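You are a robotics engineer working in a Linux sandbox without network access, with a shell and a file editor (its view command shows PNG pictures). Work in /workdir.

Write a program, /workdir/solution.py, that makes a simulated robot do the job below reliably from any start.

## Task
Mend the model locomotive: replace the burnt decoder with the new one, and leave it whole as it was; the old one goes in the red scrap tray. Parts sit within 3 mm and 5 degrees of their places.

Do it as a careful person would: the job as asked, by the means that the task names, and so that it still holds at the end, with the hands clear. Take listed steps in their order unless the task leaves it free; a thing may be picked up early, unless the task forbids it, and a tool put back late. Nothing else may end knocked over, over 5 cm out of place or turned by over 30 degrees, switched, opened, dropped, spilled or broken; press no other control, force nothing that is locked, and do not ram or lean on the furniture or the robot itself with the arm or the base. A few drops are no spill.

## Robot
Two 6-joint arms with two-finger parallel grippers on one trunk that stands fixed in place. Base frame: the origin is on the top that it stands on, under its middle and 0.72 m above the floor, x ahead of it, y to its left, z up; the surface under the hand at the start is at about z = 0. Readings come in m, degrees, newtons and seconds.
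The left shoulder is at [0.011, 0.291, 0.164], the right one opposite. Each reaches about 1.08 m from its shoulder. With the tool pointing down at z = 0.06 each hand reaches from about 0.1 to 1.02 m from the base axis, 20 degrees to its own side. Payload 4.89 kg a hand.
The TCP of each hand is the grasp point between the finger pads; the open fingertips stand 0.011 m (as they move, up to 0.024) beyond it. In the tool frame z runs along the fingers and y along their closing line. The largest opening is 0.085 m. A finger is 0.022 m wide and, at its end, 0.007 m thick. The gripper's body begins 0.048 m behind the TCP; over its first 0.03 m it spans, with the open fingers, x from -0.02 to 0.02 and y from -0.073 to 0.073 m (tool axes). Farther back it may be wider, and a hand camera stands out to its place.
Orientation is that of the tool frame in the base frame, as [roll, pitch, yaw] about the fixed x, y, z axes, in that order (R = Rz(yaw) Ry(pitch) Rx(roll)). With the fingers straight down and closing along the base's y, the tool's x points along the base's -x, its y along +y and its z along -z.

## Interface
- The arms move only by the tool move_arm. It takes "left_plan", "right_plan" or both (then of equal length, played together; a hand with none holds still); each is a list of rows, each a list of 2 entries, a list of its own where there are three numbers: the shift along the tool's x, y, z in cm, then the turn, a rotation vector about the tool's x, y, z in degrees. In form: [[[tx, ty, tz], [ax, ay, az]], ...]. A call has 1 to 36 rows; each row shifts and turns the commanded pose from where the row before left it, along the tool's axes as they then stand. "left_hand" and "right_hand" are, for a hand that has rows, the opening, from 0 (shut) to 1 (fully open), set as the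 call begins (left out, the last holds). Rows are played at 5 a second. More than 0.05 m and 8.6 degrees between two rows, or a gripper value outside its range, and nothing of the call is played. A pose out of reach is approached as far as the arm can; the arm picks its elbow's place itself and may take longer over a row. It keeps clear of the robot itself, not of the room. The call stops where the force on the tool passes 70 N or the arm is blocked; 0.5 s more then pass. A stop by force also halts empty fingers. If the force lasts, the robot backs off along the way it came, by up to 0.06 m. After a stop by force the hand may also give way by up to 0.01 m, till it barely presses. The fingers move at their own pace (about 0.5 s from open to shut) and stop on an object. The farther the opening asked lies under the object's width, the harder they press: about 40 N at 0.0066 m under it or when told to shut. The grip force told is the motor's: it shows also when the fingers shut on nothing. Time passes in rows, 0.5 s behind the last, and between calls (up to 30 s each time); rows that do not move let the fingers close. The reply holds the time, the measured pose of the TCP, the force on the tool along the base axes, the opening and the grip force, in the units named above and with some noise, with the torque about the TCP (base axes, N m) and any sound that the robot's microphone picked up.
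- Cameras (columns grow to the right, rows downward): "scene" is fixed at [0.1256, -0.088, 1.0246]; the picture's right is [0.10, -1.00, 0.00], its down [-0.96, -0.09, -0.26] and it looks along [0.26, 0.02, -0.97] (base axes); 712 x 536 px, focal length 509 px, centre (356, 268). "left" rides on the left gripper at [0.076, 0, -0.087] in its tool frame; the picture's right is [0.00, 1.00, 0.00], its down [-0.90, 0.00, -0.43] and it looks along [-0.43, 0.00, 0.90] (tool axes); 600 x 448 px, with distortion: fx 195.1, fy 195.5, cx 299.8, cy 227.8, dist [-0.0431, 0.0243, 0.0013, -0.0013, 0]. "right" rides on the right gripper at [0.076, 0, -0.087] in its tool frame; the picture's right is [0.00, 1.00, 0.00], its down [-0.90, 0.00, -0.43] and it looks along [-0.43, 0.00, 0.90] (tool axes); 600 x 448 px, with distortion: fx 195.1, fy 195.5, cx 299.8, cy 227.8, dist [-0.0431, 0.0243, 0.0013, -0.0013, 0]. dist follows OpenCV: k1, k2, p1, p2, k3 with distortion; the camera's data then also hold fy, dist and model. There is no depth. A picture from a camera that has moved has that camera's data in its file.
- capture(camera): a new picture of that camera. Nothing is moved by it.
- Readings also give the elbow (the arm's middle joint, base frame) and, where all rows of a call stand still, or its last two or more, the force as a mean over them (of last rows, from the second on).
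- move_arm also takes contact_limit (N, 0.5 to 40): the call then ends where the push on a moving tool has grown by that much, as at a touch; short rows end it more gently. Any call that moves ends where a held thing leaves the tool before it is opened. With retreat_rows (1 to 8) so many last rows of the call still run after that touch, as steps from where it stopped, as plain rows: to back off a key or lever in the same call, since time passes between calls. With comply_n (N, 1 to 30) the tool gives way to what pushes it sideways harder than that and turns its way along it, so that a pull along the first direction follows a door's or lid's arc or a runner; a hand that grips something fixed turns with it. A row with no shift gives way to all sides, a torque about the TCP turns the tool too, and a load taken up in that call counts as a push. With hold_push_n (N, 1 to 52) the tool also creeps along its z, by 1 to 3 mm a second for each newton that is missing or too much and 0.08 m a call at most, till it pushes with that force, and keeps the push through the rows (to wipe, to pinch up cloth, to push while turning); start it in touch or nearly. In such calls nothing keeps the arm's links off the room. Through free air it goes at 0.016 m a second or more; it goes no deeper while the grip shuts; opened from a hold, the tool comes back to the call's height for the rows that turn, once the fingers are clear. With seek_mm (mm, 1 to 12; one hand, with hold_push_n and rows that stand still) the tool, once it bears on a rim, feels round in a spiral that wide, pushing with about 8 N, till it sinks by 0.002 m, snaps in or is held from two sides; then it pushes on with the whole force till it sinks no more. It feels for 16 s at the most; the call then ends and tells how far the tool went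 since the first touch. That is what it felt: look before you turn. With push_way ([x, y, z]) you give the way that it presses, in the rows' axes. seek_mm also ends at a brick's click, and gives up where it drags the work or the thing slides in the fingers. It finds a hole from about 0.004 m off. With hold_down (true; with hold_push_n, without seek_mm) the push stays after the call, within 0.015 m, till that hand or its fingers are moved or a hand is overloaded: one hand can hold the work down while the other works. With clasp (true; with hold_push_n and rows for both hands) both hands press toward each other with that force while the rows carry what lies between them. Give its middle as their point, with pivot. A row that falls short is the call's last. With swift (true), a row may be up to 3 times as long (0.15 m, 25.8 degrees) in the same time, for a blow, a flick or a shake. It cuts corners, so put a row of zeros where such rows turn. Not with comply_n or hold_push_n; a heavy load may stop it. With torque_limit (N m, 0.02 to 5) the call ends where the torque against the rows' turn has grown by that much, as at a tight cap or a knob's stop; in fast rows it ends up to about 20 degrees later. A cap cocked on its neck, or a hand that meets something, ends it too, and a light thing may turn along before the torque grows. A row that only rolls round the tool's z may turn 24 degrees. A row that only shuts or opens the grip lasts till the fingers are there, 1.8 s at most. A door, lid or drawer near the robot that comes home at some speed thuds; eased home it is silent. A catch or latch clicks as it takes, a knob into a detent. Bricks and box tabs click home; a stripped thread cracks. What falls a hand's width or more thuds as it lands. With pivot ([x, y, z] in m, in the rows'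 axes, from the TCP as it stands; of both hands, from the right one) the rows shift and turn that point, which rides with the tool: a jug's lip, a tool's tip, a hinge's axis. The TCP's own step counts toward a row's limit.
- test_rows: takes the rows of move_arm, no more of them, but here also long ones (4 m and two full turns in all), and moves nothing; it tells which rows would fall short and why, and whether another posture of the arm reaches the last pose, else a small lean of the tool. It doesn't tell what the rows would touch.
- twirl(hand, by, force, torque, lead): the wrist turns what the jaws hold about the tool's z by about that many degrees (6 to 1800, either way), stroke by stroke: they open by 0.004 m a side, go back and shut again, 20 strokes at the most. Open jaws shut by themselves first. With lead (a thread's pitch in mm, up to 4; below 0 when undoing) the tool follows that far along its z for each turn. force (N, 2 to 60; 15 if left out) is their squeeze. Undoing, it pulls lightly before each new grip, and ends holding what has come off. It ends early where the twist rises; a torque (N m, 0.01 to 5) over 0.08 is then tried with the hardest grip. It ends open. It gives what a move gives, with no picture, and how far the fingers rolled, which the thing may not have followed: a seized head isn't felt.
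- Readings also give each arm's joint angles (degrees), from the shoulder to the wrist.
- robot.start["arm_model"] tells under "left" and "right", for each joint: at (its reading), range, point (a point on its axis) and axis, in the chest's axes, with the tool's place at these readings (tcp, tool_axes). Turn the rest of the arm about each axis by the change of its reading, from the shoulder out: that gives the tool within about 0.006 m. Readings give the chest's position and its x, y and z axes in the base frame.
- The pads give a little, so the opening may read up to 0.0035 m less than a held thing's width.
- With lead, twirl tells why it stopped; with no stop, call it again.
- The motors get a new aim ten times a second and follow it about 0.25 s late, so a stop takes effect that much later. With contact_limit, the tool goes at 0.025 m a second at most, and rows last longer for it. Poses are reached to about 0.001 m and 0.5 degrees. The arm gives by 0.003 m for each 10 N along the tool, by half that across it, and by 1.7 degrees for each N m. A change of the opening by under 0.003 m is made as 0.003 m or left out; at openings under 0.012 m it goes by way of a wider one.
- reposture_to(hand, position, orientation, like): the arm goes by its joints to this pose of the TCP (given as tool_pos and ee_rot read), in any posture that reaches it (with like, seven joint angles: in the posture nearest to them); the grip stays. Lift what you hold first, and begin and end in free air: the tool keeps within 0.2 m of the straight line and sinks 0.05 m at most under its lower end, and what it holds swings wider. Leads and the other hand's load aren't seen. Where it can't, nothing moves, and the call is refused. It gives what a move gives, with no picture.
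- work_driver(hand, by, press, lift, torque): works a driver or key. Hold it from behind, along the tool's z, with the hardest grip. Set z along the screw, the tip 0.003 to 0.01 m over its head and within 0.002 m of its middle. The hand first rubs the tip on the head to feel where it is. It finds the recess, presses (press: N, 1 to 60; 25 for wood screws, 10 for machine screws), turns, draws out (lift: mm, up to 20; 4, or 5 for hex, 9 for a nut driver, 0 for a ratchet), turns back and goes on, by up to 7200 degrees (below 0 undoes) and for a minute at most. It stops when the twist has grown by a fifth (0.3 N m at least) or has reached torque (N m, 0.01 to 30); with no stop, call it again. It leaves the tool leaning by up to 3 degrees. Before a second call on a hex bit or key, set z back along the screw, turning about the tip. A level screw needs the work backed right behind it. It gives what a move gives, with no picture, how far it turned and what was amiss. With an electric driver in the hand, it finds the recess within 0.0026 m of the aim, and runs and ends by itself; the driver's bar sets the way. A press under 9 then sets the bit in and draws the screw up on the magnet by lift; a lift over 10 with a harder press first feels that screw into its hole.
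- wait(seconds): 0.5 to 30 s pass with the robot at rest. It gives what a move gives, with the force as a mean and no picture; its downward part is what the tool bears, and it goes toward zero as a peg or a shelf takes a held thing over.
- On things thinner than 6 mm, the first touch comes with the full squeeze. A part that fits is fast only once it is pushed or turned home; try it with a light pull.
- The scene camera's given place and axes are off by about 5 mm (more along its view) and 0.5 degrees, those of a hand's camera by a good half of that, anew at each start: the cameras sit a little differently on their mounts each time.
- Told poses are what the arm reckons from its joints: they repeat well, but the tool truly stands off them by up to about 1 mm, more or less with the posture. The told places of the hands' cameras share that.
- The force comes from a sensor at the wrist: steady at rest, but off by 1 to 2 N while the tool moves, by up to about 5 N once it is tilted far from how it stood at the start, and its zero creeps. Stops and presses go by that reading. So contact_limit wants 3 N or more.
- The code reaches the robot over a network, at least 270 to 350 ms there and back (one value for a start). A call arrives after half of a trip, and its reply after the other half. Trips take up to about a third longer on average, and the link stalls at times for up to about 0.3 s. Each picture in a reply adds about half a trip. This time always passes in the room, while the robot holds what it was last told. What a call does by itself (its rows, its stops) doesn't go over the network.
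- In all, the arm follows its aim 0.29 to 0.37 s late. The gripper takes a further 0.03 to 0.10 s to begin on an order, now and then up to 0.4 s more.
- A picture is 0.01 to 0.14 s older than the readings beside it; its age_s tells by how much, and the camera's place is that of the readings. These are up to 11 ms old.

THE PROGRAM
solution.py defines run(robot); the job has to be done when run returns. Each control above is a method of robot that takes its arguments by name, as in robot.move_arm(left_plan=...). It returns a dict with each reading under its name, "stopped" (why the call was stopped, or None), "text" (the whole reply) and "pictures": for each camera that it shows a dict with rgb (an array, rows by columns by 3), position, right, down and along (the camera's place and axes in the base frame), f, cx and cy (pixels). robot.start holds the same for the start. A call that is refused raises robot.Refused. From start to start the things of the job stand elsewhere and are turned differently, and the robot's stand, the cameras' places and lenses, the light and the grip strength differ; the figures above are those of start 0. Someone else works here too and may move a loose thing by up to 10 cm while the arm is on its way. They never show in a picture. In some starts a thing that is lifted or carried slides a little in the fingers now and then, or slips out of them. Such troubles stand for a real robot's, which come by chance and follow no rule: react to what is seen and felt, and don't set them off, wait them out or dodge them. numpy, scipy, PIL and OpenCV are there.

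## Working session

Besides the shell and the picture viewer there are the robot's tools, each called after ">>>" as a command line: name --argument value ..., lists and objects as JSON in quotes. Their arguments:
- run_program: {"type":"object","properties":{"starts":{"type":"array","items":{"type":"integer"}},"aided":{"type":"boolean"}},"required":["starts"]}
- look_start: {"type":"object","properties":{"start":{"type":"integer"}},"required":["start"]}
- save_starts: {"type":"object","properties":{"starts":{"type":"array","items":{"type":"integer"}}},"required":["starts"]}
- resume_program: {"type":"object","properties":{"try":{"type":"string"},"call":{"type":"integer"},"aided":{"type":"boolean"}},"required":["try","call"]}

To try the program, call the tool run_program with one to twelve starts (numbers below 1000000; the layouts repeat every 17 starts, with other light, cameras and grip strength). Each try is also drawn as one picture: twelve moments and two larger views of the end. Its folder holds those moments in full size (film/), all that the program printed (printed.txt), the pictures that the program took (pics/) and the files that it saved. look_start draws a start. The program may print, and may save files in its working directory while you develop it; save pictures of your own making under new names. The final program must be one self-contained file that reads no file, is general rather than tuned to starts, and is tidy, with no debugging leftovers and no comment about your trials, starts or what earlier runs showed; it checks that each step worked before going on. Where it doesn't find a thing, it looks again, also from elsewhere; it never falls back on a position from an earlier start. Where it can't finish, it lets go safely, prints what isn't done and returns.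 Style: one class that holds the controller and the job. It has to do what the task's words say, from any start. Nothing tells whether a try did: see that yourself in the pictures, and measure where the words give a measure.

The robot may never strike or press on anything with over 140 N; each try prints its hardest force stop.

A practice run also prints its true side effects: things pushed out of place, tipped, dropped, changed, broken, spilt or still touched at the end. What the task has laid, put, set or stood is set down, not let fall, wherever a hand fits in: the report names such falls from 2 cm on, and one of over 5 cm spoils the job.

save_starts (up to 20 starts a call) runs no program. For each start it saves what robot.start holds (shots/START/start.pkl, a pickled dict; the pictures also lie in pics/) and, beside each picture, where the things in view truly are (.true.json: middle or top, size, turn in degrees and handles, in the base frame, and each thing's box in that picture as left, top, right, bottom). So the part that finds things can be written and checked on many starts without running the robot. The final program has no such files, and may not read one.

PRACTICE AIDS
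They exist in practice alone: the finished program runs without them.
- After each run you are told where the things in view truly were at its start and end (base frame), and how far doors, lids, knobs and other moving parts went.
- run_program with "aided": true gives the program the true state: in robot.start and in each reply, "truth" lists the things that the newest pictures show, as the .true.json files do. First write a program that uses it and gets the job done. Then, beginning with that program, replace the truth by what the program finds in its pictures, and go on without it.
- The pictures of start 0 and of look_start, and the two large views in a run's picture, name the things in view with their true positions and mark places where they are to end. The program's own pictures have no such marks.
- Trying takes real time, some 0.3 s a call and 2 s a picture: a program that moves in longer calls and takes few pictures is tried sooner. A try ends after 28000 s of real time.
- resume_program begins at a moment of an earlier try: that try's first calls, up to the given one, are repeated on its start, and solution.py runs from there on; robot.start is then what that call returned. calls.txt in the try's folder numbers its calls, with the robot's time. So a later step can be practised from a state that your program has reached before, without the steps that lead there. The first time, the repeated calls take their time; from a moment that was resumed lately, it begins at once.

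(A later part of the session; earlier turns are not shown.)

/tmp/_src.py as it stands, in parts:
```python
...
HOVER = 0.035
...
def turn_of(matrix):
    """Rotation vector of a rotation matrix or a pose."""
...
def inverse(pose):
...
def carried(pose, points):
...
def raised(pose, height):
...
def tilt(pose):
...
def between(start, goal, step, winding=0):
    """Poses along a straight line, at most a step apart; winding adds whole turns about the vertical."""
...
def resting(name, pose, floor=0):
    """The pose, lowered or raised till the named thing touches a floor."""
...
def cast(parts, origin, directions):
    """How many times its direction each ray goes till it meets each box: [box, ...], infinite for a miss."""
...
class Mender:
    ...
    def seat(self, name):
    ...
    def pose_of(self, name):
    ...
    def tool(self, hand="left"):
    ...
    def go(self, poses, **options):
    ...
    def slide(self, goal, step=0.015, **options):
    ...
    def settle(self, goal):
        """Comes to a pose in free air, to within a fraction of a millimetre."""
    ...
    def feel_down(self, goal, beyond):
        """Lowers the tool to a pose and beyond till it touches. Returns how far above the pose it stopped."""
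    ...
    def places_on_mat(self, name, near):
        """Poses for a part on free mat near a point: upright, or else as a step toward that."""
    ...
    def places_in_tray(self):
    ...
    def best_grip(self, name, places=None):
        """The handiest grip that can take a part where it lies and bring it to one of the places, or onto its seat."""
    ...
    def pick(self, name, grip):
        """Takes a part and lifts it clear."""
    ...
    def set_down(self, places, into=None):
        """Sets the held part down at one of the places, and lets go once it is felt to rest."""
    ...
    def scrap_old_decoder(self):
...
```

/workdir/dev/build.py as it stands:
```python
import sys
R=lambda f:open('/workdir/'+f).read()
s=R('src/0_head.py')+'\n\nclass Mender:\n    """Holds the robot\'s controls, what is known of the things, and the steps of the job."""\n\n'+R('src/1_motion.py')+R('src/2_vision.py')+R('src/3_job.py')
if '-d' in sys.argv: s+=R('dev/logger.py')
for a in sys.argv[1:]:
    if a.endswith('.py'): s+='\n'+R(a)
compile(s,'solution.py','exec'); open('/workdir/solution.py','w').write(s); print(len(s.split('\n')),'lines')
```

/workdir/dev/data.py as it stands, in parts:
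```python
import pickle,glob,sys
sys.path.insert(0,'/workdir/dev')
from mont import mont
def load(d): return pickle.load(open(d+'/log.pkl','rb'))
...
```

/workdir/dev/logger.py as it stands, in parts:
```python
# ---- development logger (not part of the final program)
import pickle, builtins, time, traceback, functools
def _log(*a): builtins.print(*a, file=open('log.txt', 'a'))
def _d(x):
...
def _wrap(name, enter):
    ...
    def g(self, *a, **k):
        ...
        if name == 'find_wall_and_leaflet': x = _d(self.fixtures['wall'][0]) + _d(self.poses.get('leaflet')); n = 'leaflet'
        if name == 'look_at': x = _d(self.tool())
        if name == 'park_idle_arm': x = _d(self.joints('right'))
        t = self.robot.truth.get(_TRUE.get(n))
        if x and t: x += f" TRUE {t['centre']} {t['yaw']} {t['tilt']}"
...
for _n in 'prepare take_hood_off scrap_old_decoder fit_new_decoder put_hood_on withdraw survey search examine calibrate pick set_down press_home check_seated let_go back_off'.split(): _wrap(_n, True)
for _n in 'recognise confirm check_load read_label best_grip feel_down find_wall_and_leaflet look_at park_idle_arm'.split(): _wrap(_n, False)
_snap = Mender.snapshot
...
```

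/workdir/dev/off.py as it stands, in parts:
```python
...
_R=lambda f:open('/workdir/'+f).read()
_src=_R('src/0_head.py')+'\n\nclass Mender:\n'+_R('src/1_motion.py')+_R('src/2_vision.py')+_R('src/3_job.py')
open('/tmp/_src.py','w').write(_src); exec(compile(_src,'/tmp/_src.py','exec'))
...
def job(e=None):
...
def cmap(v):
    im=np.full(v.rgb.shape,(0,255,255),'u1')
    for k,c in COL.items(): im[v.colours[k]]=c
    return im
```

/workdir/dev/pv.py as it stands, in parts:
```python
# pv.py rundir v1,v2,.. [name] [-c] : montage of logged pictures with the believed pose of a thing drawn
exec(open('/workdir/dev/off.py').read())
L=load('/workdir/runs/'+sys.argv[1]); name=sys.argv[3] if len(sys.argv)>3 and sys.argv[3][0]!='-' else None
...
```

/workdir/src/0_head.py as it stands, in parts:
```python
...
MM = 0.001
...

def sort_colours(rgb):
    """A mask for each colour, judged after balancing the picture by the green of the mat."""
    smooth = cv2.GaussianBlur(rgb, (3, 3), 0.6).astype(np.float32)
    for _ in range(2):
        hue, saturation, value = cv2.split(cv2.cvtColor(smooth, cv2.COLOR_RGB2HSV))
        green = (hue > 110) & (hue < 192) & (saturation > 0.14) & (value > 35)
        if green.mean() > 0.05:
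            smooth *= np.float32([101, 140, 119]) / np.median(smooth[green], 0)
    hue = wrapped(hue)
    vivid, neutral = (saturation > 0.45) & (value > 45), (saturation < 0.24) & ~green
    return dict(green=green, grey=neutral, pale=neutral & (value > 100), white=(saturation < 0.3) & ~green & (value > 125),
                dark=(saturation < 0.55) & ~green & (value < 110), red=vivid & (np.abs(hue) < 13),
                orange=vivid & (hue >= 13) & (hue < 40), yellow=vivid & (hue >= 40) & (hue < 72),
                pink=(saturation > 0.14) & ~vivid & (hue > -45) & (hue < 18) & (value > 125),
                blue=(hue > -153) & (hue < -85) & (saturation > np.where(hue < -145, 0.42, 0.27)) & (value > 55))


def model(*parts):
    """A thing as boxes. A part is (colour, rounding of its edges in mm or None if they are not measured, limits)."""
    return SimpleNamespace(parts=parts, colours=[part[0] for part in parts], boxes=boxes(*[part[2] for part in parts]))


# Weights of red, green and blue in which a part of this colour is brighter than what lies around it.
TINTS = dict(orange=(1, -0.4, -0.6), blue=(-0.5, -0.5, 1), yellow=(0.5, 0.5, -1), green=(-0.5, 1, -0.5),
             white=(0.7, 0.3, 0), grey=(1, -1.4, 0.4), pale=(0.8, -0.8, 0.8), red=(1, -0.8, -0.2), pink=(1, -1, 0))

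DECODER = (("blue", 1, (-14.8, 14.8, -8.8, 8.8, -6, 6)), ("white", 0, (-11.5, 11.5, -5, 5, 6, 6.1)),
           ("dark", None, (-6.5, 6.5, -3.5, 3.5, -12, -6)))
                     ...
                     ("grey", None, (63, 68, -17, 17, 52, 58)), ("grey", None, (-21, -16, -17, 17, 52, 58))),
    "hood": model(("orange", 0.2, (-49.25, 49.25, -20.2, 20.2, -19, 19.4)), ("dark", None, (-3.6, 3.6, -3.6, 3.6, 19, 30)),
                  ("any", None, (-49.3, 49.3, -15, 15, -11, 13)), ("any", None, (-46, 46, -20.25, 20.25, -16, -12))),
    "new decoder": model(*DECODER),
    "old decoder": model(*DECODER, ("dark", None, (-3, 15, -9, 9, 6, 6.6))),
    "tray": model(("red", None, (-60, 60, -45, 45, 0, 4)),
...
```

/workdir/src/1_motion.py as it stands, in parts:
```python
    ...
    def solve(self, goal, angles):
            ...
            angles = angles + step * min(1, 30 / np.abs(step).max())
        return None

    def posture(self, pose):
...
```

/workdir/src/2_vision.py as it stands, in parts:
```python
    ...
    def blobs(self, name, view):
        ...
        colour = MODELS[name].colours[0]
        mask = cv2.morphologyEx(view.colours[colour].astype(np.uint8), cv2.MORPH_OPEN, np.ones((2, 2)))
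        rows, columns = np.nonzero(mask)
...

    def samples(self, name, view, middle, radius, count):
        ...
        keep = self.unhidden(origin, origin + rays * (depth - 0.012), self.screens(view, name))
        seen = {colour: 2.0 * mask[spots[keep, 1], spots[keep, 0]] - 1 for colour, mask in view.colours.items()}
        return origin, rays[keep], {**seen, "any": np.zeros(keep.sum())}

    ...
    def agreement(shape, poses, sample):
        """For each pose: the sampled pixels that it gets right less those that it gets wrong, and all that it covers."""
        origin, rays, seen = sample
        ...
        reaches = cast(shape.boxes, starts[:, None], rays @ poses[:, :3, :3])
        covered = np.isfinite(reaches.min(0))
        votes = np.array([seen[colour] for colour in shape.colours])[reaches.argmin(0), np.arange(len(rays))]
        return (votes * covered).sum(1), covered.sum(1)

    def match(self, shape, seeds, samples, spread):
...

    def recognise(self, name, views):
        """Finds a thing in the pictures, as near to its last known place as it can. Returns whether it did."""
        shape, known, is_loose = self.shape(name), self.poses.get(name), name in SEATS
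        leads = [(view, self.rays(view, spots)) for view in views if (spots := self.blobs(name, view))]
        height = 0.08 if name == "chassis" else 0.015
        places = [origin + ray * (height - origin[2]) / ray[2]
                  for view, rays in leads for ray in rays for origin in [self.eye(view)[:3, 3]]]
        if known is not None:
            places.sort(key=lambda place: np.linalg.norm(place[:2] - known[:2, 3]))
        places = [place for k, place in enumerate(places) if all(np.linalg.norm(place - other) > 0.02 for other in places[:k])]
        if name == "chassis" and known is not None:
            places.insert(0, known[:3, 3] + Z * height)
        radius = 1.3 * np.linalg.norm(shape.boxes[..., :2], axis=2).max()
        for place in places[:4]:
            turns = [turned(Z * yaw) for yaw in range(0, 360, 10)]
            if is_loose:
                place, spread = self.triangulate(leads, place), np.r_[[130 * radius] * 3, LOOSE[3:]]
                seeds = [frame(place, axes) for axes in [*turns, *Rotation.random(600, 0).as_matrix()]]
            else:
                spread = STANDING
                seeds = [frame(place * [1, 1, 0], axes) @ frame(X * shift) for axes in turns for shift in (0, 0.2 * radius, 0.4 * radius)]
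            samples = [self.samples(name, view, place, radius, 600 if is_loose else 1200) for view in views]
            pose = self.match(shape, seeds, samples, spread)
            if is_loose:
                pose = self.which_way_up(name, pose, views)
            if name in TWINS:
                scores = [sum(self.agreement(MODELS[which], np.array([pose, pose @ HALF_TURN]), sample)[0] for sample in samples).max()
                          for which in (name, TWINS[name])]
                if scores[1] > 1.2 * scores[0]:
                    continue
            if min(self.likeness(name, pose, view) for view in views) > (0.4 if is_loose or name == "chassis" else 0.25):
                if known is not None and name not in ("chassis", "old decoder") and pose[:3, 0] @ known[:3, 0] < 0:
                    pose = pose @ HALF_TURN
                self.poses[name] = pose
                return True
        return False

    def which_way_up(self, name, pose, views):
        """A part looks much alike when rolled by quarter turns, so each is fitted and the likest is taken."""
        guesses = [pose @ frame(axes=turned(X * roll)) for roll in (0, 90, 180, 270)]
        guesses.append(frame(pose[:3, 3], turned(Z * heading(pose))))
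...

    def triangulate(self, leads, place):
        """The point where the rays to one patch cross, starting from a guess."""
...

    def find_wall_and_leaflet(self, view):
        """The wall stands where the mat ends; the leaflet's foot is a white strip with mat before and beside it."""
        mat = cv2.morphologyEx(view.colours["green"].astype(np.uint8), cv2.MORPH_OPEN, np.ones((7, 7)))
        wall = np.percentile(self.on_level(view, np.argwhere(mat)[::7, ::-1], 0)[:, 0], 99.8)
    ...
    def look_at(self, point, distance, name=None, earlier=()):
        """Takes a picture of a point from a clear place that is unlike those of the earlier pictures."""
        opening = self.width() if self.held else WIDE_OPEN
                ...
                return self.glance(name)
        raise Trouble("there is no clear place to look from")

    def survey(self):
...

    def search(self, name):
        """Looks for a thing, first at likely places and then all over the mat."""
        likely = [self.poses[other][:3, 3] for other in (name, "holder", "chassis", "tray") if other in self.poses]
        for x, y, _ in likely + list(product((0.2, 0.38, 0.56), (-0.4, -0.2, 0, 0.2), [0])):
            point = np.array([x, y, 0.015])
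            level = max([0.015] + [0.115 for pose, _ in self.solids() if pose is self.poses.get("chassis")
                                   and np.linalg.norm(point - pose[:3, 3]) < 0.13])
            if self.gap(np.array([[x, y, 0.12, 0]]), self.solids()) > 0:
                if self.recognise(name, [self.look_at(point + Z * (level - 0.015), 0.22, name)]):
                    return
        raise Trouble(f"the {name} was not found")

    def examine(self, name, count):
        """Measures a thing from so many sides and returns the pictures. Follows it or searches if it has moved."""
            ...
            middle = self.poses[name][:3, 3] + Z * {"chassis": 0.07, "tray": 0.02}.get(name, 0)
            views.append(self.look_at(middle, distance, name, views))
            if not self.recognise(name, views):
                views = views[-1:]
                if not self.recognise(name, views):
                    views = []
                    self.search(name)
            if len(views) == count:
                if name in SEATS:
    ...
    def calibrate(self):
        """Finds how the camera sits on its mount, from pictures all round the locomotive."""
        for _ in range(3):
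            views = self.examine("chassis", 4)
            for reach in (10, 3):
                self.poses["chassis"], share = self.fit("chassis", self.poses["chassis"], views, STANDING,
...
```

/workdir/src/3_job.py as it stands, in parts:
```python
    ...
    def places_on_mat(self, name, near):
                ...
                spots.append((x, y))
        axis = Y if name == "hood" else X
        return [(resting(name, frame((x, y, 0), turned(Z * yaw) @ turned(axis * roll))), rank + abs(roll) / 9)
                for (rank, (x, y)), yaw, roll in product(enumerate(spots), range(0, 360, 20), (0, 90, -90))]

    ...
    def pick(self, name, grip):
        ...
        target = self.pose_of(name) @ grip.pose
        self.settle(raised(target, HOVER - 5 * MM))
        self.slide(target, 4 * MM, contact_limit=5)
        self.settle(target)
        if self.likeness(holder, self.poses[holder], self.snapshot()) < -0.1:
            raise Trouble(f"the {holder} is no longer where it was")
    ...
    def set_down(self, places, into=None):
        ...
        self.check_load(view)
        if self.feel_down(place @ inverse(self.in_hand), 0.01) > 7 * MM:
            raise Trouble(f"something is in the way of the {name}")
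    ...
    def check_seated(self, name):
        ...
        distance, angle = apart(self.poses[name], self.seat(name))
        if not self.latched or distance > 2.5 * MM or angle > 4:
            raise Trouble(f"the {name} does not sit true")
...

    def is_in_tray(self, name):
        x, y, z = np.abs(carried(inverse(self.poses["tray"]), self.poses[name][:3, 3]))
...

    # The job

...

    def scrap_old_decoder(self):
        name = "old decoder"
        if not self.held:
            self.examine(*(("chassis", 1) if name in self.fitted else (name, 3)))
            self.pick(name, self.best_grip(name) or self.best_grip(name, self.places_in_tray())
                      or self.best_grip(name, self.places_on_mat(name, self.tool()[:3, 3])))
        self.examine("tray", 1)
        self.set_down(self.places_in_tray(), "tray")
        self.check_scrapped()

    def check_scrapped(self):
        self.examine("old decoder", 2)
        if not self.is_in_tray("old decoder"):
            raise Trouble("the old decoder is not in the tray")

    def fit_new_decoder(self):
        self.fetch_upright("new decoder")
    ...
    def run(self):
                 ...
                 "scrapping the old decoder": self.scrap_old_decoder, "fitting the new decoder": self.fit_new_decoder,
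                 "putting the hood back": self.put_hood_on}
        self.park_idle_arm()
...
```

```bash
cd /workdir && python3 - <<'EOF'
import re
def sub(f, a, b):
    s=open(f).read(); assert s.count(a)==1, (f, a, s.count(a)); open(f,'w').write(s.replace(a,b))
h='src/0_head.py'
s=open(h).read()
a=s.index('def sort_colours'); b=s.index('def model(')
s=s[:a]+'''def sort_colours(rgb):
    """For each colour, every pixel's vote for (above 0) or against it, after balancing the picture by the mat's green."""
    smooth = cv2.GaussianBlur(rgb, (3, 3), 0.6).astype(np.float32)
    for _ in range(2):
        hue, saturation, value = cv2.split(cv2.cvtColor(smooth, cv2.COLOR_RGB2HSV))
        green = (hue > 110) & (hue < 192) & (saturation > 0.14) & (value > 35)
        if green.mean() > 0.05:
            smooth *= np.float32([101, 140, 119]) / np.median(smooth[green], 0)
    hue = wrapped(hue)
    vivid, neutral = (saturation > 0.45) & (value > 45), (saturation < 0.24) & ~green
    blue = (hue > -153) & (hue < -85) & (saturation > np.where(hue < -145, 0.42, 0.27)) & (value > 55)
    masks = dict(green=green, blue=blue, grey=neutral, pale=neutral & (value > 100),
                 white=(saturation < 0.3) & ~green & (value > 125), dark=(saturation < 0.55) & ~green & (value < 110),
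                 red=vivid & (np.abs(hue) < 13), orange=vivid & (hue >= 13) & (hue < 40),
                 yellow=vivid & (hue >= 40) & (hue < 72),
                 pink=(saturation > 0.14) & ~vivid & (hue > -45) & (hue < 18) & (value > 125))
    votes = {colour: 2 * mask.astype(np.int8) - 1 for colour, mask in masks.items()}
    votes["blue"][~blue & (hue > -153) & (hue < -20) & (saturation > 0.27) & (value < 125)] = 0
    votes["label"] = np.where(masks["white"], 1, np.where(blue | vivid | (value < 70), -1, 0)).astype(np.int8)
    return dict(votes, chimney=6 * votes["dark"], any=0 * votes["dark"])


'''+s[b:]
s=s.replace('''TINTS = dict(orange=(1, -0.4, -0.6), blue=(-0.5, -0.5, 1), yellow=(0.5, 0.5, -1), green=(-0.5, 1, -0.5),
             white=(0.7, 0.3, 0), grey=(1, -1.4, 0.4), pale=(0.8, -0.8, 0.8), red=(1, -0.8, -0.2), pink=(1, -1, 0))''','''TINTS = dict(orange=(1, -0.4, -0.6), blue=(-0.5, -0.5, 1), yellow=(0.5, 0.5, -1), green=(-0.5, 1, -0.5),
             label=(0.7, 0.3, 0), grey=(1, -1.4, 0.4), pale=(0.8, -0.8, 0.8), pink=(1, -1, 0))''')
s=s.replace('("white", 0, (-11.5','("label", 0, (-11.5')
s=s.replace('("dark", None, (-3.6, 3.6, -3.6, 3.6, 19, 30))','("chimney", None, (-3.2, 3.2, -3.2, 3.2, 19, 30))')
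s=s.replace('model(*DECODER, ("dark", None, (-3, 15, -9, 9, 6, 6.6)))','model(*DECODER, ("any", None, (-4, 16, -10, 10, 6, 6.5)), ("dark", None, (0, 12, -6, 6, 6, 6.6)))')
open(h,'w').write(s)
v='src/2_vision.py'
sub(v,'view.colours[colour].astype(np.uint8), cv2.MORPH_OPEN, np.ones((2, 2))','np.uint8(view.colours[colour] > 0), cv2.MORPH_OPEN, np.ones((2, 2))')
sub(v,'view.colours["green"].astype(np.uint8)','np.uint8(view.colours["green"] > 0)')
sub(v,'''        seen = {colour: 2.0 * mask[spots[keep, 1], spots[keep, 0]] - 1 for colour, mask in view.colours.items()}
        return origin, rays[keep], {**seen, "any": np.zeros(keep.sum())}''','''        return origin, rays[keep], {colour: votes[spots[keep, 1], spots[keep, 0]] for colour, votes in view.colours.items()}''')
s=open(v).read()
a=s.index('    def recognise('); b=s.index('    def triangulate(')
s=s[:a]+'''    def recognise(self, name, views):
        """Finds a thing in the pictures, as near to its last known place as it can. Returns whether it did."""
        shape, known, is_loose = self.shape(name), self.poses.get(name), name in SEATS
        radius = 1.3 * np.linalg.norm(shape.boxes[..., :2], axis=2).max()
        turns = [turned(Z * yaw) for yaw in range(0, 360, 10)]
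        for place in self.likely_places(name, views)[:4]:
            samples = [self.samples(name, view, place, radius, 600 if is_loose else 1200) for view in views]
            if is_loose:
                seeds = [frame(place, axes) for axes in [*turns, *Rotation.random(600, 0).as_matrix()]]
                pose = self.match(shape, seeds, samples, np.r_[[130 * radius] * 3, LOOSE[3:]])
                pose = self.which_way_up(name, pose, views)
            else:
                seeds = [frame(place * [1, 1, 0], axes) @ frame(X * radius * shift)
                         for axes in turns for shift in (0, 0.2, 0.4)]
                pose = self.match(shape, seeds + [known] * (known is not None), samples, STANDING)
            if name in TWINS:
                own, twin = (sum(self.agreement(MODELS[which], np.array([pose, pose @ HALF_TURN]), sample)[0]
                                 for sample in samples).max() for which in (name, TWINS[name]))
                if twin > 1.2 * own:
                    continue
            if min(self.likeness(name, pose, view) for view in views) > (0.25 if name in ("tray", "holder") else 0.35):
                is_reversed = known is not None and pose[:3, 0] @ known[:3, 0] < 0
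                self.poses[name] = pose @ HALF_TURN if is_reversed and name not in ("chassis", "old decoder") else pose
                return True
        return False

    def likely_places(self, name, views):
        """Where the patches of a thing's colour lie, those nearest to its last known place first."""
        leads = [(view, self.rays(view, spots)) for view in views if (spots := self.blobs(name, view))]

        def at_height(height):
            return [origin + ray * (height - origin[2]) / ray[2]
                    for view, rays in leads for ray in rays for origin in [self.eye(view)[:3, 3]]]

        places = at_height(0.08 if name == "chassis" else 0.015)
        if name in SEATS:
            places += [place for place in at_height(0.07) if np.linalg.norm(place - self.seat("hood")[:3, 3]) < 0.09]
        if name in self.poses:
            known = self.poses[name][:3, 3] + Z * 0.08 * (name == "chassis")
            places = sorted([known, *places], key=lambda place: np.linalg.norm(place - known))
        if name in SEATS:
            places = [self.triangulate(leads, place) for place in places]
        return [place for k, place in enumerate(places) if all(np.linalg.norm(place - other) > 0.015 for other in places[:k])]

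    def which_way_up(self, name, pose, views):
        """A part looks much alike when rolled by quarter turns, so each is fitted and the likest is taken."""
        known = self.poses.get(name, np.eye(4))
        guesses = [pose @ frame(axes=turned(X * roll)) for roll in (0, 90, 180, 270)]
        guesses += [frame(pose[:3, 3], turned(Z * heading(pose)))] + [known] * int(apart(pose, known)[0] < 0.03)

        def merit(pose):
            distance, angle = apart(pose, known)
            is_unmoved = distance < 4 * MM and angle < 10
            return np.mean([self.likeness(name, pose, view) for view in views]) + 0.01 * pose[2, 2] + 0.03 * is_unmoved

        return max((self.fit(name, guess, views, LOOSE)[0] for guess in guesses), key=merit)

'''+s[b:]
a=s.index('    def search('); b=s.index('    def examine(')
s=s[:a]+'''    def search(self, name):
        """Looks for a thing, first at likely places and then all over the mat."""
        likely = [self.poses[other][:2, 3] for other in (name, "holder", "chassis", "tray") if other in self.poses]
        for x, y in likely + list(product((0.2, 0.38, 0.56), (-0.4, -0.2, 0, 0.2))):
            for z in (0.015, 0.05, 0.12):
                if view := self.look_at(np.array([x, y, z]), 0.23 - z / 2, name):
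                    if self.recognise(name, [view]):
                        return
                    break
        raise Trouble(f"the {name} was not found")

'''+s[b:]
s=s.replace('''        raise Trouble("there is no clear place to look from")
''','''        return None
''').replace('''that is unlike those of the earlier pictures."""''','''unlike those of the earlier pictures, if there is one."""''')
s=s.replace('''            views.append(self.look_at(middle, distance, name, views))
            if not self.recognise(name, views):
                views = views[-1:]
                if not self.recognise(name, views):
                    views = []
                    self.search(name)
''','''            view = self.look_at(middle, distance, name, views)
            if view and self.recognise(name, views + [view]):
                views.append(view)
            elif view and views and self.recognise(name, [view]):
                views = [view]
            else:
                views = []
                self.search(name)
''')
open(v,'w').write(s)
sub('dev/off.py','im[v.colours[k]]=c','im[v.colours[k]>0]=c')
EOF
cat > /tmp/t4.py <<'EOF'
# replay recognise on logged pictures where the thing is the subject
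exec(open('/workdir/dev/off.py').read())
import re as _re
TR={'hood': 'engine hood', 'old decoder': 'burnt decoder', 'new decoder': 'new decoder'}
for r in sys.argv[1:]:
    L=load('/workdir/runs/'+r); seen=set()
    for l in open('/workdir/runs/'+r+'/log.txt'):
        m=_re.match(r'( *)recognise (hood|old decoder|new decoder) \[(.*?)\] = (\w+)',l)
        if not m or (m[2],m[3]) in seen: continue
        seen.add((m[2],m[3])); ks=[int(x[1:]) for x in m[3].split(',')]
        if len(seen)>22: break
        j=job(L[ks[-1]]); vs=[]
        for k in ks:
            j.held=L[k]['job']['held']; vs.append(view(j,L[k]))
        n=m[2]; t=L[ks[-1]]['truth'].get(TR[n]); t0=time.time(); ok=j.recognise(n,vs); P=j.poses.get(n)
        print(r[4:],n[:3],ks,m[4][0],ok,desc(P),t['centre'],t['yaw'],t['tilt'],[round(float(j.likeness(n,P,v)),2) for v in vs] if P is not None else '',f'{time.time()-t0:.1f}s')
EOF
python3 /tmp/t4.py 009_start1 009_start9 009_start7
```

```text
start1 new [5] T True [312.0, -235.1, 13.1] h-160.5 t7.3 [0.313, -0.236, 0.009] -165.0 0 [0.78] 0.3s
start1 hoo [11] T True [160.0, 118.8, 18.2] h-99.8 t0.2 [0.161, 0.118, 0.025] -100.0 0 [1.0] 0.3s
start1 old [18] T True [398.2, -259.3, 13.5] h-91.1 t3.8 [0.4, -0.26, 0.013] -89.0 0 [0.56] 0.4s
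start1 old [18, 19] F True [398.5, -258.8, 14.9] h-90.3 t3.2 [0.4, -0.26, 0.013] -89.0 0 [0.55, 0.43] 0.8s
start1 old [19] T True [398.1, -258.5, 13.8] h-89.9 t2.0 [0.4, -0.26, 0.013] -89.0 0 [0.43] 0.4s
start1 old [19, 20] F True [398.5, -258.8, 14.8] h-90.5 t2.9 [0.4, -0.26, 0.013] -89.0 0 [0.43, 0.55] 0.7s
start1 old [20] T True [398.0, -259.1, 14.2] h-91.0 t7.7 [0.4, -0.26, 0.013] -89.0 0 [0.53] 0.4s
start1 old [20, 21] F True [398.5, -258.8, 14.9] h-90.5 t2.7 [0.4, -0.26, 0.013] -89.0 0 [0.55, 0.41] 0.8s
start1 old [21] T True [398.4, -258.7, 14.6] h-89.6 t0.9 [0.4, -0.26, 0.013] -89.0 0 [0.41] 0.4s
start1 old [21, 22] F True [398.5, -258.7, 14.8] h-90.2 t3.4 [0.4, -0.26, 0.013] -89.0 0 [0.4, 0.54] 0.7s
start1 old [22] T True [398.3, -259.0, 14.0] h-90.9 t4.2 [0.4, -0.26, 0.013] -89.0 0 [0.55] 0.4s
start1 old [22, 23] F True [398.5, -258.8, 14.7] h-90.3 t3.6 [0.4, -0.26, 0.013] -89.0 0 [0.54, 0.42] 0.8s
start1 old [23] T True [397.5, -258.2, 12.5] h-89.7 t2.0 [0.4, -0.26, 0.013] -89.0 0 [0.42] 0.4s
start1 old [24] T True [396.5, -257.8, 11.7] h-81.9 t27.2 [0.4, -0.26, 0.013] -89.0 0 [0.43] 0.4s
start1 old [24, 25] F True [399.0, -258.9, 15.3] h-88.5 t0.5 [0.4, -0.26, 0.013] -89.0 0 [0.4, 0.41] 0.7s
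start1 old [25] T True [399.1, -258.2, 14.3] h-88.1 t1.0 [0.4, -0.26, 0.013] -89.0 0 [0.42] 0.4s
start1 old [25, 26] T True [399.0, -258.6, 15.2] h-88.9 t0.2 [0.4, -0.26, 0.013] -89.0 0 [0.42, 0.53] 0.8s
start1 old [25, 26, 27] T True [399.0, -258.7, 15.3] h-89.3 t0.6 [0.4, -0.26, 0.013] -89.0 0 [0.41, 0.52, 0.51] 1.2s
start1 old [33] T True [396.8, -257.8, 14.1] h-93.4 t6.0 [0.399, -0.258, 0.013] -91.0 0 [0.6] 0.4s
start1 old [33, 34] F True [397.8, -257.7, 14.7] h-91.3 t1.7 [0.399, -0.258, 0.013] -91.0 0 [0.57, 0.43] 0.8s
start1 old [34] F True [398.4, -258.0, 16.2] h-91.7 t3.4 [0.399, -0.258, 0.013] -91.0 0 [0.4] 0.4s
start1 old [35] T True [399.1, -257.0, 17.0] h-88.6 t11.0 [0.399, -0.258, 0.013] -91.0 0 [0.4] 0.4s
start9 new [5] T True [292.8, -195.6, 11.0] h-142.3 t2.9 [0.294, -0.197, 0.009] -144.0 0 [0.54] 0.3s
start9 hoo [11] T True [279.9, 220.4, 17.8] h-39.7 t0.2 [0.28, 0.221, 0.025] -40.0 0 [0.91] 0.3s
start9 old [18] T True [461.9, -280.2, 8.4] h-124.6 t7.9 [0.465, -0.279, 0.013] -122.0 0 [0.51] 0.4s
start9 old [18, 19] T True [464.4, -278.2, 16.3] h-122.2 t0.8 [0.465, -0.279, 0.013] -122.0 0 [0.54, 0.44] 0.8s
start9 new [20] T True [292.4, -196.1, 9.9] h36.1 t1.6 [0.294, -0.197, 0.009] -144.0 0 [0.85] 0.4s
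start9 new [20, 21] T True [293.2, -196.5, 11.8] h36.9 t2.1 [0.294, -0.197, 0.009] -144.0 0 [0.8, 0.79] 0.8s
start9 old [22] F False [464.4, -278.1, 16.2] h-121.9 t1.0 [0.465, -0.279, 0.013] -122.0 0 [-0.5] 0.3s
start9 new [20, 21, 22] T True [293.3, -196.6, 12.1] h36.4 t3.0 [0.294, -0.197, 0.009] -144.0 0 [0.78, 0.78, 0.86] 1.1s
start9 old [23] F True [467.7, -283.5, 14.1] h-18.5 t55.9 [0.465, -0.279, 0.013] -122.0 0 [0.75] 0.4s
start9 old [25] T True [462.3, -277.9, 20.8] h-92.3 t45.4 [0.465, -0.279, 0.013] -122.0 0 [0.65] 0.4s
start9 new [28] F True [292.0, 56.7, 65.3] h-29.8 t0.9 [0.292, 0.057, 0.064] -30.0 0 [0.93] 0.4s
start9 new [29] F True [291.5, 56.7, 65.7] h-30.1 t5.1 [0.292, 0.057, 0.064] -30.0 0 [0.86] 0.4s
start9 old [30] F True [461.6, -276.0, 18.1] h-114.4 t9.9 [0.465, -0.279, 0.013] -122.0 0 [0.5] 0.3s
start9 new [30] F False [292.4, 56.9, 65.3] h-29.7 t0.2 [0.292, 0.057, 0.064] -30.0 0 [0.0] 0.2s
start9 new [31] F True [292.8, 56.4, 66.2] h-29.3 t10.0 [0.292, 0.057, 0.064] -30.0 0 [0.74] 0.4s
start9 old [32] F False [464.5, -281.3, 17.0] h-44.5 t113.6 [0.465, -0.279, 0.013] -122.0 0 [-0.68] 0.4s
start9 new [32] T True [295.4, 53.9, 68.5] h-96.6 t15.7 [0.292, 0.057, 0.064] -30.0 0 [0.74] 0.3s
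start9 new [33] T True [294.3, 54.7, 63.3] h-29.1 t3.4 [0.292, 0.057, 0.064] -30.0 0 [0.94] 0.6s
start9 new [33, 34] T True [291.2, 56.6, 66.3] h-29.3 t2.3 [0.292, 0.057, 0.064] -30.0 0 [0.61, 0.84] 0.6s
start9 hoo [35] T True [279.9, 220.5, 19.5] h-40.6 t3.5 [0.28, 0.221, 0.025] -40.0 0 [0.85] 0.3s
start9 hoo [35, 36] F False [281.5, 217.0, 13.6] h-38.9 t2.0 [0.344, 0.294, 0.025] -39.0 0 [0.92, -1.08] 1.1s
start9 hoo [36] T True [342.3, 299.1, 13.3] h-43.9 t7.3 [0.344, 0.294, 0.025] -39.0 0 [0.89] 0.5s
start7 new [5] T True [231.1, -250.1, 9.6] h109.3 t7.2 [0.23, -0.254, 0.015] -72.0 0 [0.71] 0.3s
start7 hoo [11] T True [160.1, 159.6, 19.1] h-120.3 t0.6 [0.16, 0.16, 0.025] -120.0 0 [0.94] 0.3s
start7 new [12] F True [229.5, -251.8, 20.0] h99.1 t3.8 [0.23, -0.254, 0.015] -72.0 0 [0.51] 0.3s
start7 new [15] T True [228.4, -252.8, 15.4] h101.1 t6.9 [0.23, -0.254, 0.015] -72.0 0 [0.6] 0.3s
start7 old [18] F True [385.7, -343.0, 15.0] h-128.4 t4.5 [0.386, -0.342, 0.013] -129.0 0 [0.49] 0.3s
start7 old [19] T True [385.6, -343.1, 15.3] h-127.4 t6.1 [0.386, -0.342, 0.013] -129.0 0 [0.5] 0.3s
start7 old [20] T True [384.1, -342.4, 12.7] h-120.9 t19.7 [0.386, -0.342, 0.013] -129.0 0 [0.47] 0.3s
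start7 old [20, 21] F True [386.3, -343.1, 16.3] h-125.5 t6.7 [0.386, -0.342, 0.013] -129.0 0 [0.47, 0.39] 0.7s
start7 old [21] T True [385.7, -342.5, 15.7] h-125.6 t15.9 [0.386, -0.342, 0.013] -129.0 0 [0.4] 0.4s
start7 old [21, 22] T True [386.0, -342.9, 16.1] h-129.9 t2.3 [0.386, -0.342, 0.013] -129.0 0 [0.36, 0.49] 0.7s
start7 old [23] F True [381.1, -340.8, 22.7] h-128.1 t61.7 [0.386, -0.342, 0.013] -129.0 0 [0.51] 0.3s
start7 new [23] T True [230.9, -254.0, 16.2] h107.5 t1.5 [0.23, -0.254, 0.015] -72.0 0 [0.83] 0.4s
start7 new [23, 24] T True [230.2, -254.2, 17.4] h107.6 t2.5 [0.23, -0.254, 0.015] -72.0 0 [0.79, 0.8] 0.7s
start7 new [23, 24, 25] T True [230.6, -254.2, 17.3] h107.7 t0.2 [0.23, -0.254, 0.015] -72.0 0 [0.79, 0.75, 0.71] 1.1s
start7 new [31] F True [216.4, -15.3, 68.3] h-122.3 t1.8 [0.216, -0.016, 0.064] -122.0 0 [0.83] 0.3s
start7 new [32] F True [216.0, -16.2, 68.7] h-122.4 t4.3 [0.216, -0.016, 0.064] -122.0 0 [0.65] 0.4s
start7 new [33] F False [215.7, -16.3, 66.3] h-121.9 t0.0 [0.216, -0.016, 0.064] -122.0 0 [0.0] 0.3s
start7 new [34] F True [215.5, -16.6, 68.8] h-122.1 t9.0 [0.216, -0.016, 0.064] -122.0 0 [0.74] 0.3s
start7 new [35] F True [216.0, -15.8, 67.4] h-122.5 t4.5 [0.216, -0.016, 0.064] -122.0 0 [0.8] 0.4s
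start7 new [36] F True [215.5, -16.7, 67.0] h-121.4 t9.3 [0.216, -0.016, 0.064] -122.0 0 [0.79] 0.3s
start7 new [37] F False [215.7, -16.3, 66.3] h-121.9 t0.0 [0.216, -0.016, 0.064] -122.0 0 [0.0] 0.3s
start7 new [38] F True [215.2, -16.3, 68.6] h-125.0 t9.1 [0.216, -0.016, 0.064] -122.0 0 [0.73] 0.3s
```

```bash
cd /workdir && cat > dev/ed.py <<'EOF'
def sub(f, a, b):
    f='/workdir/src/'+{0:'0_head',1:'1_motion',2:'2_vision',3:'3_job'}[f]+'.py' if isinstance(f,int) else f
    s=open(f).read(); assert s.count(a)==1, (f, a[:80], s.count(a)); open(f,'w').write(s.replace(a,b))
def cut(f, a, b, new):
    f='/workdir/src/'+{0:'0_head',1:'1_motion',2:'2_vision',3:'3_job'}[f]+'.py'
    s=open(f).read(); assert s.count(a)==1,(a,s.count(a)); i=s.index(a); k=s.index(b,i+1) if b else len(s); open(f,'w').write(s[:i]+new+s[k:])
EOF
python3 - <<'EOF'
exec(open('/workdir/dev/ed.py').read())
sub(2,'''        """For each pose: the sampled pixels that it gets right less those that it gets wrong, and all that it covers."""''','''        """For each pose: the votes of the sampled pixels for it less those against it, and all votes cast."""''')
sub(2,'''        covered = np.isfinite(reaches.min(0))
        votes = np.array([seen[colour] for colour in shape.colours])[reaches.argmin(0), np.arange(len(rays))]
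        return (votes * covered).sum(1), covered.sum(1)''','''        votes = np.array([seen[colour] for colour in shape.colours])[reaches.argmin(0), np.arange(len(rays))]
        votes *= np.isfinite(reaches.min(0))
        return votes.sum(1), np.abs(votes).sum(1)''')
sub(2,'(0.25 if name in ("tray", "holder") else 0.35)','(0.25 if name in ("tray", "holder") else 0.4)')
sub(3,'''        axis = Y if name == "hood" else X
        return [(resting(name, frame((x, y, 0), turned(Z * yaw) @ turned(axis * roll))), rank + abs(roll) / 9)
                for (rank, (x, y)), yaw, roll in product(enumerate(spots), range(0, 360, 20), (0, 90, -90))]''','''        now = tilt(self.tool() @ self.in_hand if self.held == name else self.pose_of(name))
        axis, rolls = (Y, (0, 90, -90)) if name == "hood" else (X, (0, 43, -43, 90, -90))
        return [(resting(name, frame((x, y, 0), turned(Z * yaw) @ turned(axis * roll))), rank / 2 + abs(roll) / 10)
                for (rank, (x, y)), yaw, roll in product(enumerate(spots), range(0, 360, 20), rolls) if abs(roll) < now + 20]''')
sub(3,'''        if self.feel_down(place @ inverse(self.in_hand), 0.01) > 7 * MM:''','''        if self.feel_down(place @ inverse(self.in_hand), 0.015) > 7 * MM:''')
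sub(3,'''        self.settle(raised(target, HOVER - 5 * MM))
        self.slide(target, 4 * MM, contact_limit=5)
        self.settle(target)
''','''        over = raised(target, HOVER - 5 * MM)
        self.go(between(self.tool(), over, 4 * MM) + between(over, target, 4 * MM), contact_limit=5)
        self.settle(target)
''')
sub(1,'''        for _ in range(3):
            distance, angle = apart(self.tool(), goal)
            if distance > 0.2 * MM or angle > 0.25:''','''        for _ in range(2):
            distance, angle = apart(self.tool(), goal)
            if distance > 0.3 * MM or angle > 0.4:''')
cut(3,'    def scrap_old_decoder','    def fit_new_decoder','''    def scrap_old_decoder(self):
        name = "old decoder"
        if not self.held:
            if name not in self.fitted and self.is_scrapped():
                return
            self.examine(*(("chassis", 1) if name in self.fitted else (name, 3)))
            self.pick(name, self.best_grip(name) or self.best_grip(name, self.places_in_tray())
                      or self.best_grip(name, self.places_on_mat(name, self.poses[name][:3, 3])))
        self.examine("tray", 1)
        self.set_down(self.places_in_tray(), "tray")
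        if not self.is_scrapped():
            raise Trouble("the old decoder is not in the tray")

''')
cut(3,'    def is_in_tray','    # The job','''    def is_scrapped(self):
        """Looks whether the old decoder lies in the tray."""
        if not self.recognise("tray", self.examine("old decoder", 2)):
            self.examine("tray", 1)
        x, y, z = np.abs(carried(inverse(self.poses["tray"]), self.poses["old decoder"][:3, 3]))
        return x < 0.057 and y < 0.042 and z < 0.024

''')
sub(3,'''"putting the hood back": self.put_hood_on}''','''"putting the hood back": self.put_hood_on, "checking the scrap tray": self.scrap_old_decoder}''')
sub(3,'distance > 2.5 * MM or angle > 4:','distance > 2.8 * MM or angle > 5:')
sub('/workdir/dev/logger.py','''        if name == 'look_at': x = _d(self.tool())''','''        if name == 'look_at': x = _d(self.tool())
        if name == 'settle': x = f"{((self.tool()[:3,3]-a[0][:3,3])/MM).round(2)} {turn_of(self.tool()@inverse(a[0])).round(2)} #{self.robot.calls}"; args = ''
        if name == 'check_seated': x = str(self.robot.truth.get(_TRUE['chassis'])['centre']) if self.robot.truth else \'\'''')
sub('/workdir/dev/logger.py',"'recognise confirm check_load","'settle recognise confirm check_load")
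sub('/workdir/dev/logger.py',"import pickle,","np.set_printoptions(suppress=True)\nimport pickle,")
EOF
cat /tmp/t1.py | head -60; ls /tmp/*.pkl
```

```text
exec(open('/workdir/dev/off.py').read())
M,G=pickle.load(open('/tmp/ba2.pkl','rb'))
print([round(facing(frame(axes=pointing_down(y,l)))) for y,l in ((0,0),(30,20),(-120,-40))])
for i,r in enumerate(RUNS):
    L=load(r); j=job(); T=L[-1]['truth']; v=view(j,L[0]); j.idle_arm=j.arm_spheres('right',j.joints('right'))
    t0=time.time(); j.find_wall_and_leaflet(v); print(r,'wall',j.fixtures['wall'][0][0,3].round(3),desc(j.poses.get('leaflet')),'true',desc(tp(T['locomotive leaflet'],0)@frame((0,-0.097,0),turned(Z*90))),round(time.time()-t0,1))
    print('  ',[j.recognise(n,[v]) for n in ('chassis','tray','holder')]); j.mount=M[i]
    j.poses['chassis']=G[[k for k,x in enumerate(G) if x[0]==i][0]][3]
    t0=time.time(); g=j.best_grip('hood'); print('   hood grip',desc(g.pose),g.opening,round(time.time()-t0,1)); j.fitted=['old decoder']
    t0=time.time(); pl=j.places_on_mat('hood',j.poses['chassis'][:3,3]); P,c=j.best_place('hood',inverse(g.pose),0.04,pl,heading(j.poses['chassis'])); print('   hood place',desc(P),round(c,2),len(pl),round(time.time()-t0,1))
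    vs=[view(j,e) for e in L if e['tag']=='hoodmat']
    if vs: print('   hood',j.recognise('hood',vs[:1]),desc(j.poses.get('hood')),j.recognise('hood',vs),desc(j.poses.get('hood')))
    g=j.best_grip('old decoder'); P,c=j.best_place('old decoder',inverse(g.pose),0.018,j.places_in_tray(),heading(j.poses['chassis'])); print('   old',desc(g.pose),g.opening,desc(P),round(c,2)); j.fitted=[]
    vs=[view(j,e) for e in L if e['tag']=='intray']; j.poses['old decoder']=j.poses['tray']; print('   intray',j.recognise('old decoder',vs),desc(j.poses.get('old decoder')),j.recognise('tray',vs),j.is_in_tray('old decoder'))
    vs=[view(j,e) for e in L if e['tag']=='new'][-3:]; j.recognise('holder',vs[:1]); j.recognise('new decoder',vs); j.measure_neighbours('new decoder',vs); print('   nb',desc(j.poses['holder']),desc(j.poses['tray']),T['red scrap tray']['centre'])
    t0=time.time(); print('   new',j.recognise('new decoder',vs),round(j.read_label(vs),2),desc(j.poses.get('new decoder')),T['new decoder']['yaw'],round(time.time()-t0,1))
    t0=time.time(); g=j.best_grip('new decoder'); print('   direct',g and (desc(g.pose),g.opening),round(time.time()-t0,1))
    if not g:
        pl=j.places_on_mat('new decoder',j.poses['new decoder'][:3,3]); g=j.best_grip('new decoder',pl)
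        if g: P,c=j.best_place('new decoder',inverse(g.pose),g.width,pl,facing(j.poses['new decoder']@g.pose))
        print('   regrasp',g and (desc(g.pose),g.opening,desc(j.poses['new decoder']@g.pose),desc(P),desc(P@g.pose)),round(time.time()-t0,1))
/tmp/acc.pkl
/tmp/ba2.pkl
/tmp/keep.pkl
```

```bash
cd /workdir && sed -i "s/,j.is_in_tray('old decoder'))/)/" /tmp/t1.py && python3 /tmp/t1.py | grep -E "runs|direct|regrasp|place|intray|new"
```

```text
/workdir/runs/008_start0 wall 0.73 [529.5, 40.9, 0.0] h0.1 t0.0 true [528.1, 21.6, 0.0] h2.0 t0.0 0.8Traceback (most recent call last):
  File "/tmp/t1.py", line 10, in <module>
    t0=time.time(); pl=j.places_on_mat('hood',j.poses['chassis'][:3,3]); P,c=j.best_place('hood',inverse(g.pose),0.04,pl,heading(j.poses['chassis'])); print('   hood place',desc(P),round(c,2),len(pl),round(time.time()-t0,1))
                       ~~~~~~~~~~~~~~~^^^^^^^^^^^^^^^^^^^^^^^^^^^^^^^^^
  File "/tmp/_src.py", line 895, in places_on_mat
    now = tilt(self.tool() @ self.in_hand if self.held == name else self.pose_of(name))
                                                                    ~~~~~~~~~~~~^^^^^^
  File "/tmp/_src.py", line 234, in pose_of
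    return self.seat(name) if name in self.fitted else self.poses[name]
                                                       ~~~~~~~~~~^^^^^^
KeyError: 'hood'
```

```bash
cd /workdir && sed -i "s/round(time.time()-t0,1)); j.fitted=\['old decoder'\]/round(time.time()-t0,1)); j.poses['hood']=j.seat('hood'); j.fitted=['old decoder']/" /tmp/t1.py && python3 /tmp/t1.py | grep -E "runs|direct|regrasp|place|intray|new"
```

```text
/workdir/runs/008_start0 wall 0.73 [529.5, 40.9, 0.0] h0.1 t0.0 true [528.1, 21.6, 0.0] h2.0 t0.0 0.8
   hood place [400.0, 40.0, 19.0] h-60.0 t0.0 0.05 90 0.1
   intray True [440.7, -236.4, 7.4] h-93.4 t7.4 True
   new True 0.86 [281.4, -281.0, 13.2] h72.6 t22.5 72.0 1.2
   direct None 0.1
   regrasp ('[5.5, 0.0, 15.0] h180.0 t160.0', np.float64(0.0296), '[281.2, -281.7, 29.2] h-107.3 t177.5', '[200.0, -260.0, 12.0] h80.0 t0.0', '[201.0, -254.6, 27.0] h-100.0 t160.0') 0.2
/workdir/runs/008_start11 wall 0.683 [469.3, -6.4, 0.0] h-4.0 t0.0 true [469.2, -1.2, 0.0] h-4.0 t0.0 0.9
   hood place [200.0, 80.0, 19.0] h-120.0 t0.0 0.07 90 0.1
   intray True [393.5, -337.0, 7.3] h-87.1 t3.6 True
   new True 0 [275.1, -294.4, 10.1] h-176.2 t41.6 -176.0 0.9
   direct None 0.1
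   regrasp ('[0.0, -5.2, 17.7] h90.0 t130.0', np.float64(0.0416), '[275.6, -302.2, 26.8] h-86.3 t171.6', '[360.0, -180.0, 12.0] h140.0 t0.0', '[363.3, -176.0, 29.7] h-130.0 t130.0') 2.7
/workdir/runs/008_start2 wall 0.588 [370.1, -132.3, 0.0] h0.3 t0.0 true [371.1, -127.4, 0.0] h2.0 t0.0 0.9
   hood place [140.0, 140.0, 19.0] h-100.0 t0.0 0.08 90 0.1
   intray True [279.9, -250.7, 4.0] h-86.1 t6.1 True
   new True 0.31 [148.3, -313.2, 15.8] h-51.6 t2.2 -51.0 0.5
   direct None 0.1
   regrasp ('[-9.1, 0.0, 25.0] h-0.0 t160.0', np.float64(0.029600000000000005), '[142.7, -307.0, 41.0] h-52.1 t161.7', '[140.0, 140.0, 12.0] h0.0 t0.0', '[130.9, 140.0, 37.0] h-0.0 t160.0') 0.6
/workdir/runs/008_start3 wall 0.727 [475.9, 66.0, 0.0] h-5.9 t0.0 true [479.5, 69.1, 0.0] h-6.0 t0.0 0.8
   hood place [200.0, -60.0, 19.0] h-60.0 t0.0 0.06 90 0.1
   intray True [491.3, -248.2, 12.8] h-86.7 t6.6 True
   new True 0.28 [320.6, -262.0, 12.0] h80.1 t33.1 80.0 1.1
   direct None 0.1
   regrasp ('[5.5, 0.0, 15.0] h180.0 t160.0', np.float64(0.0296), '[320.0, -265.6, 27.6] h-99.8 t166.9', '[180.0, -240.0, 12.0] h80.0 t0.0', '[181.0, -234.6, 27.0] h-100.0 t160.0') 0.4
/workdir/runs/008_start5 wall 0.492 [260.9, -122.7, 0.0] h0.1 t0.0 true [267.1, -132.1, 0.0] h3.0 t0.0 1.0
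   hood place [280.0, 220.0, 19.0] h-100.0 t0.0 0.52 72 0.1
   intray True [185.7, -292.0, 6.4] h-85.4 t8.7 True
   new True 0 [116.0, -275.8, 8.4] h64.5 t88.0 64.0 1.0
   direct None 0.1
   regrasp ('[-0.0, 21.4, 3.8] h90.0 t100.0', np.float64(0.0416), '[118.6, -277.4, 29.9] h154.7 t172.0', '[140.0, 240.0, 11.2] h120.0 t43.0', '[128.7, 233.5, 28.5] h-150.0 t143.0') 24.4
/workdir/runs/008_start7 wall 0.674 [450.7, -114.3, 0.0] h1.9 t0.0 true [458.0, -102.3, 0.0] h-1.0 t0.0 0.9
   hood place [360.0, -40.0, 19.0] h-120.0 t0.0 0.01 90 0.1
   intray True [385.4, -343.9, 12.1] h-92.4 t6.7 True
   new True 1.04 [230.6, -254.2, 17.3] h-71.2 t1.1 -72.0 1.2
   direct ('[-0.0, 0.0, 22.4] h180.0 t180.0', np.float64(0.0296)) 0.1
/workdir/runs/008_start9 wall 0.723 [465.3, 85.8, 0.0] h-14.0 t0.0 true [468.9, 87.5, 0.0] h-14.0 t0.0 0.7
   hood place [320.0, 200.0, 19.0] h-40.0 t0.0 0.08 90 0.0
   intray True [469.0, -280.6, 2.1] h163.6 t3.5 True
   new True 1.04 [293.2, -196.7, 11.2] h-144.0 t1.1 -144.0 1.2
   direct ('[-0.0, 0.0, 16.0] h180.0 t180.0', np.float64(0.0296)) 0.2
/workdir/runs/006_start8 wall 0.725 [454.0, 87.5, 0.0] h-16.8 t0.0 true [461.2, 94.4, 0.0] h-17.0 t0.0 0.8
   hood place [180.0, -120.0, 19.0] h-60.0 t0.0 0.05 90 0.1
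   intray True [495.2, -273.1, 1.0] h-177.1 t0.5 True
   new True 1.01 [360.3, -186.7, 12.5] h114.8 t32.9 115.0 1.2
   direct ('[-0.0, 0.0, 18.1] h180.0 t180.0', np.float64(0.0296)) 0.1
```

```bash
cd /workdir && python3 dev/build.py -d
```

```text
1206 lines
```

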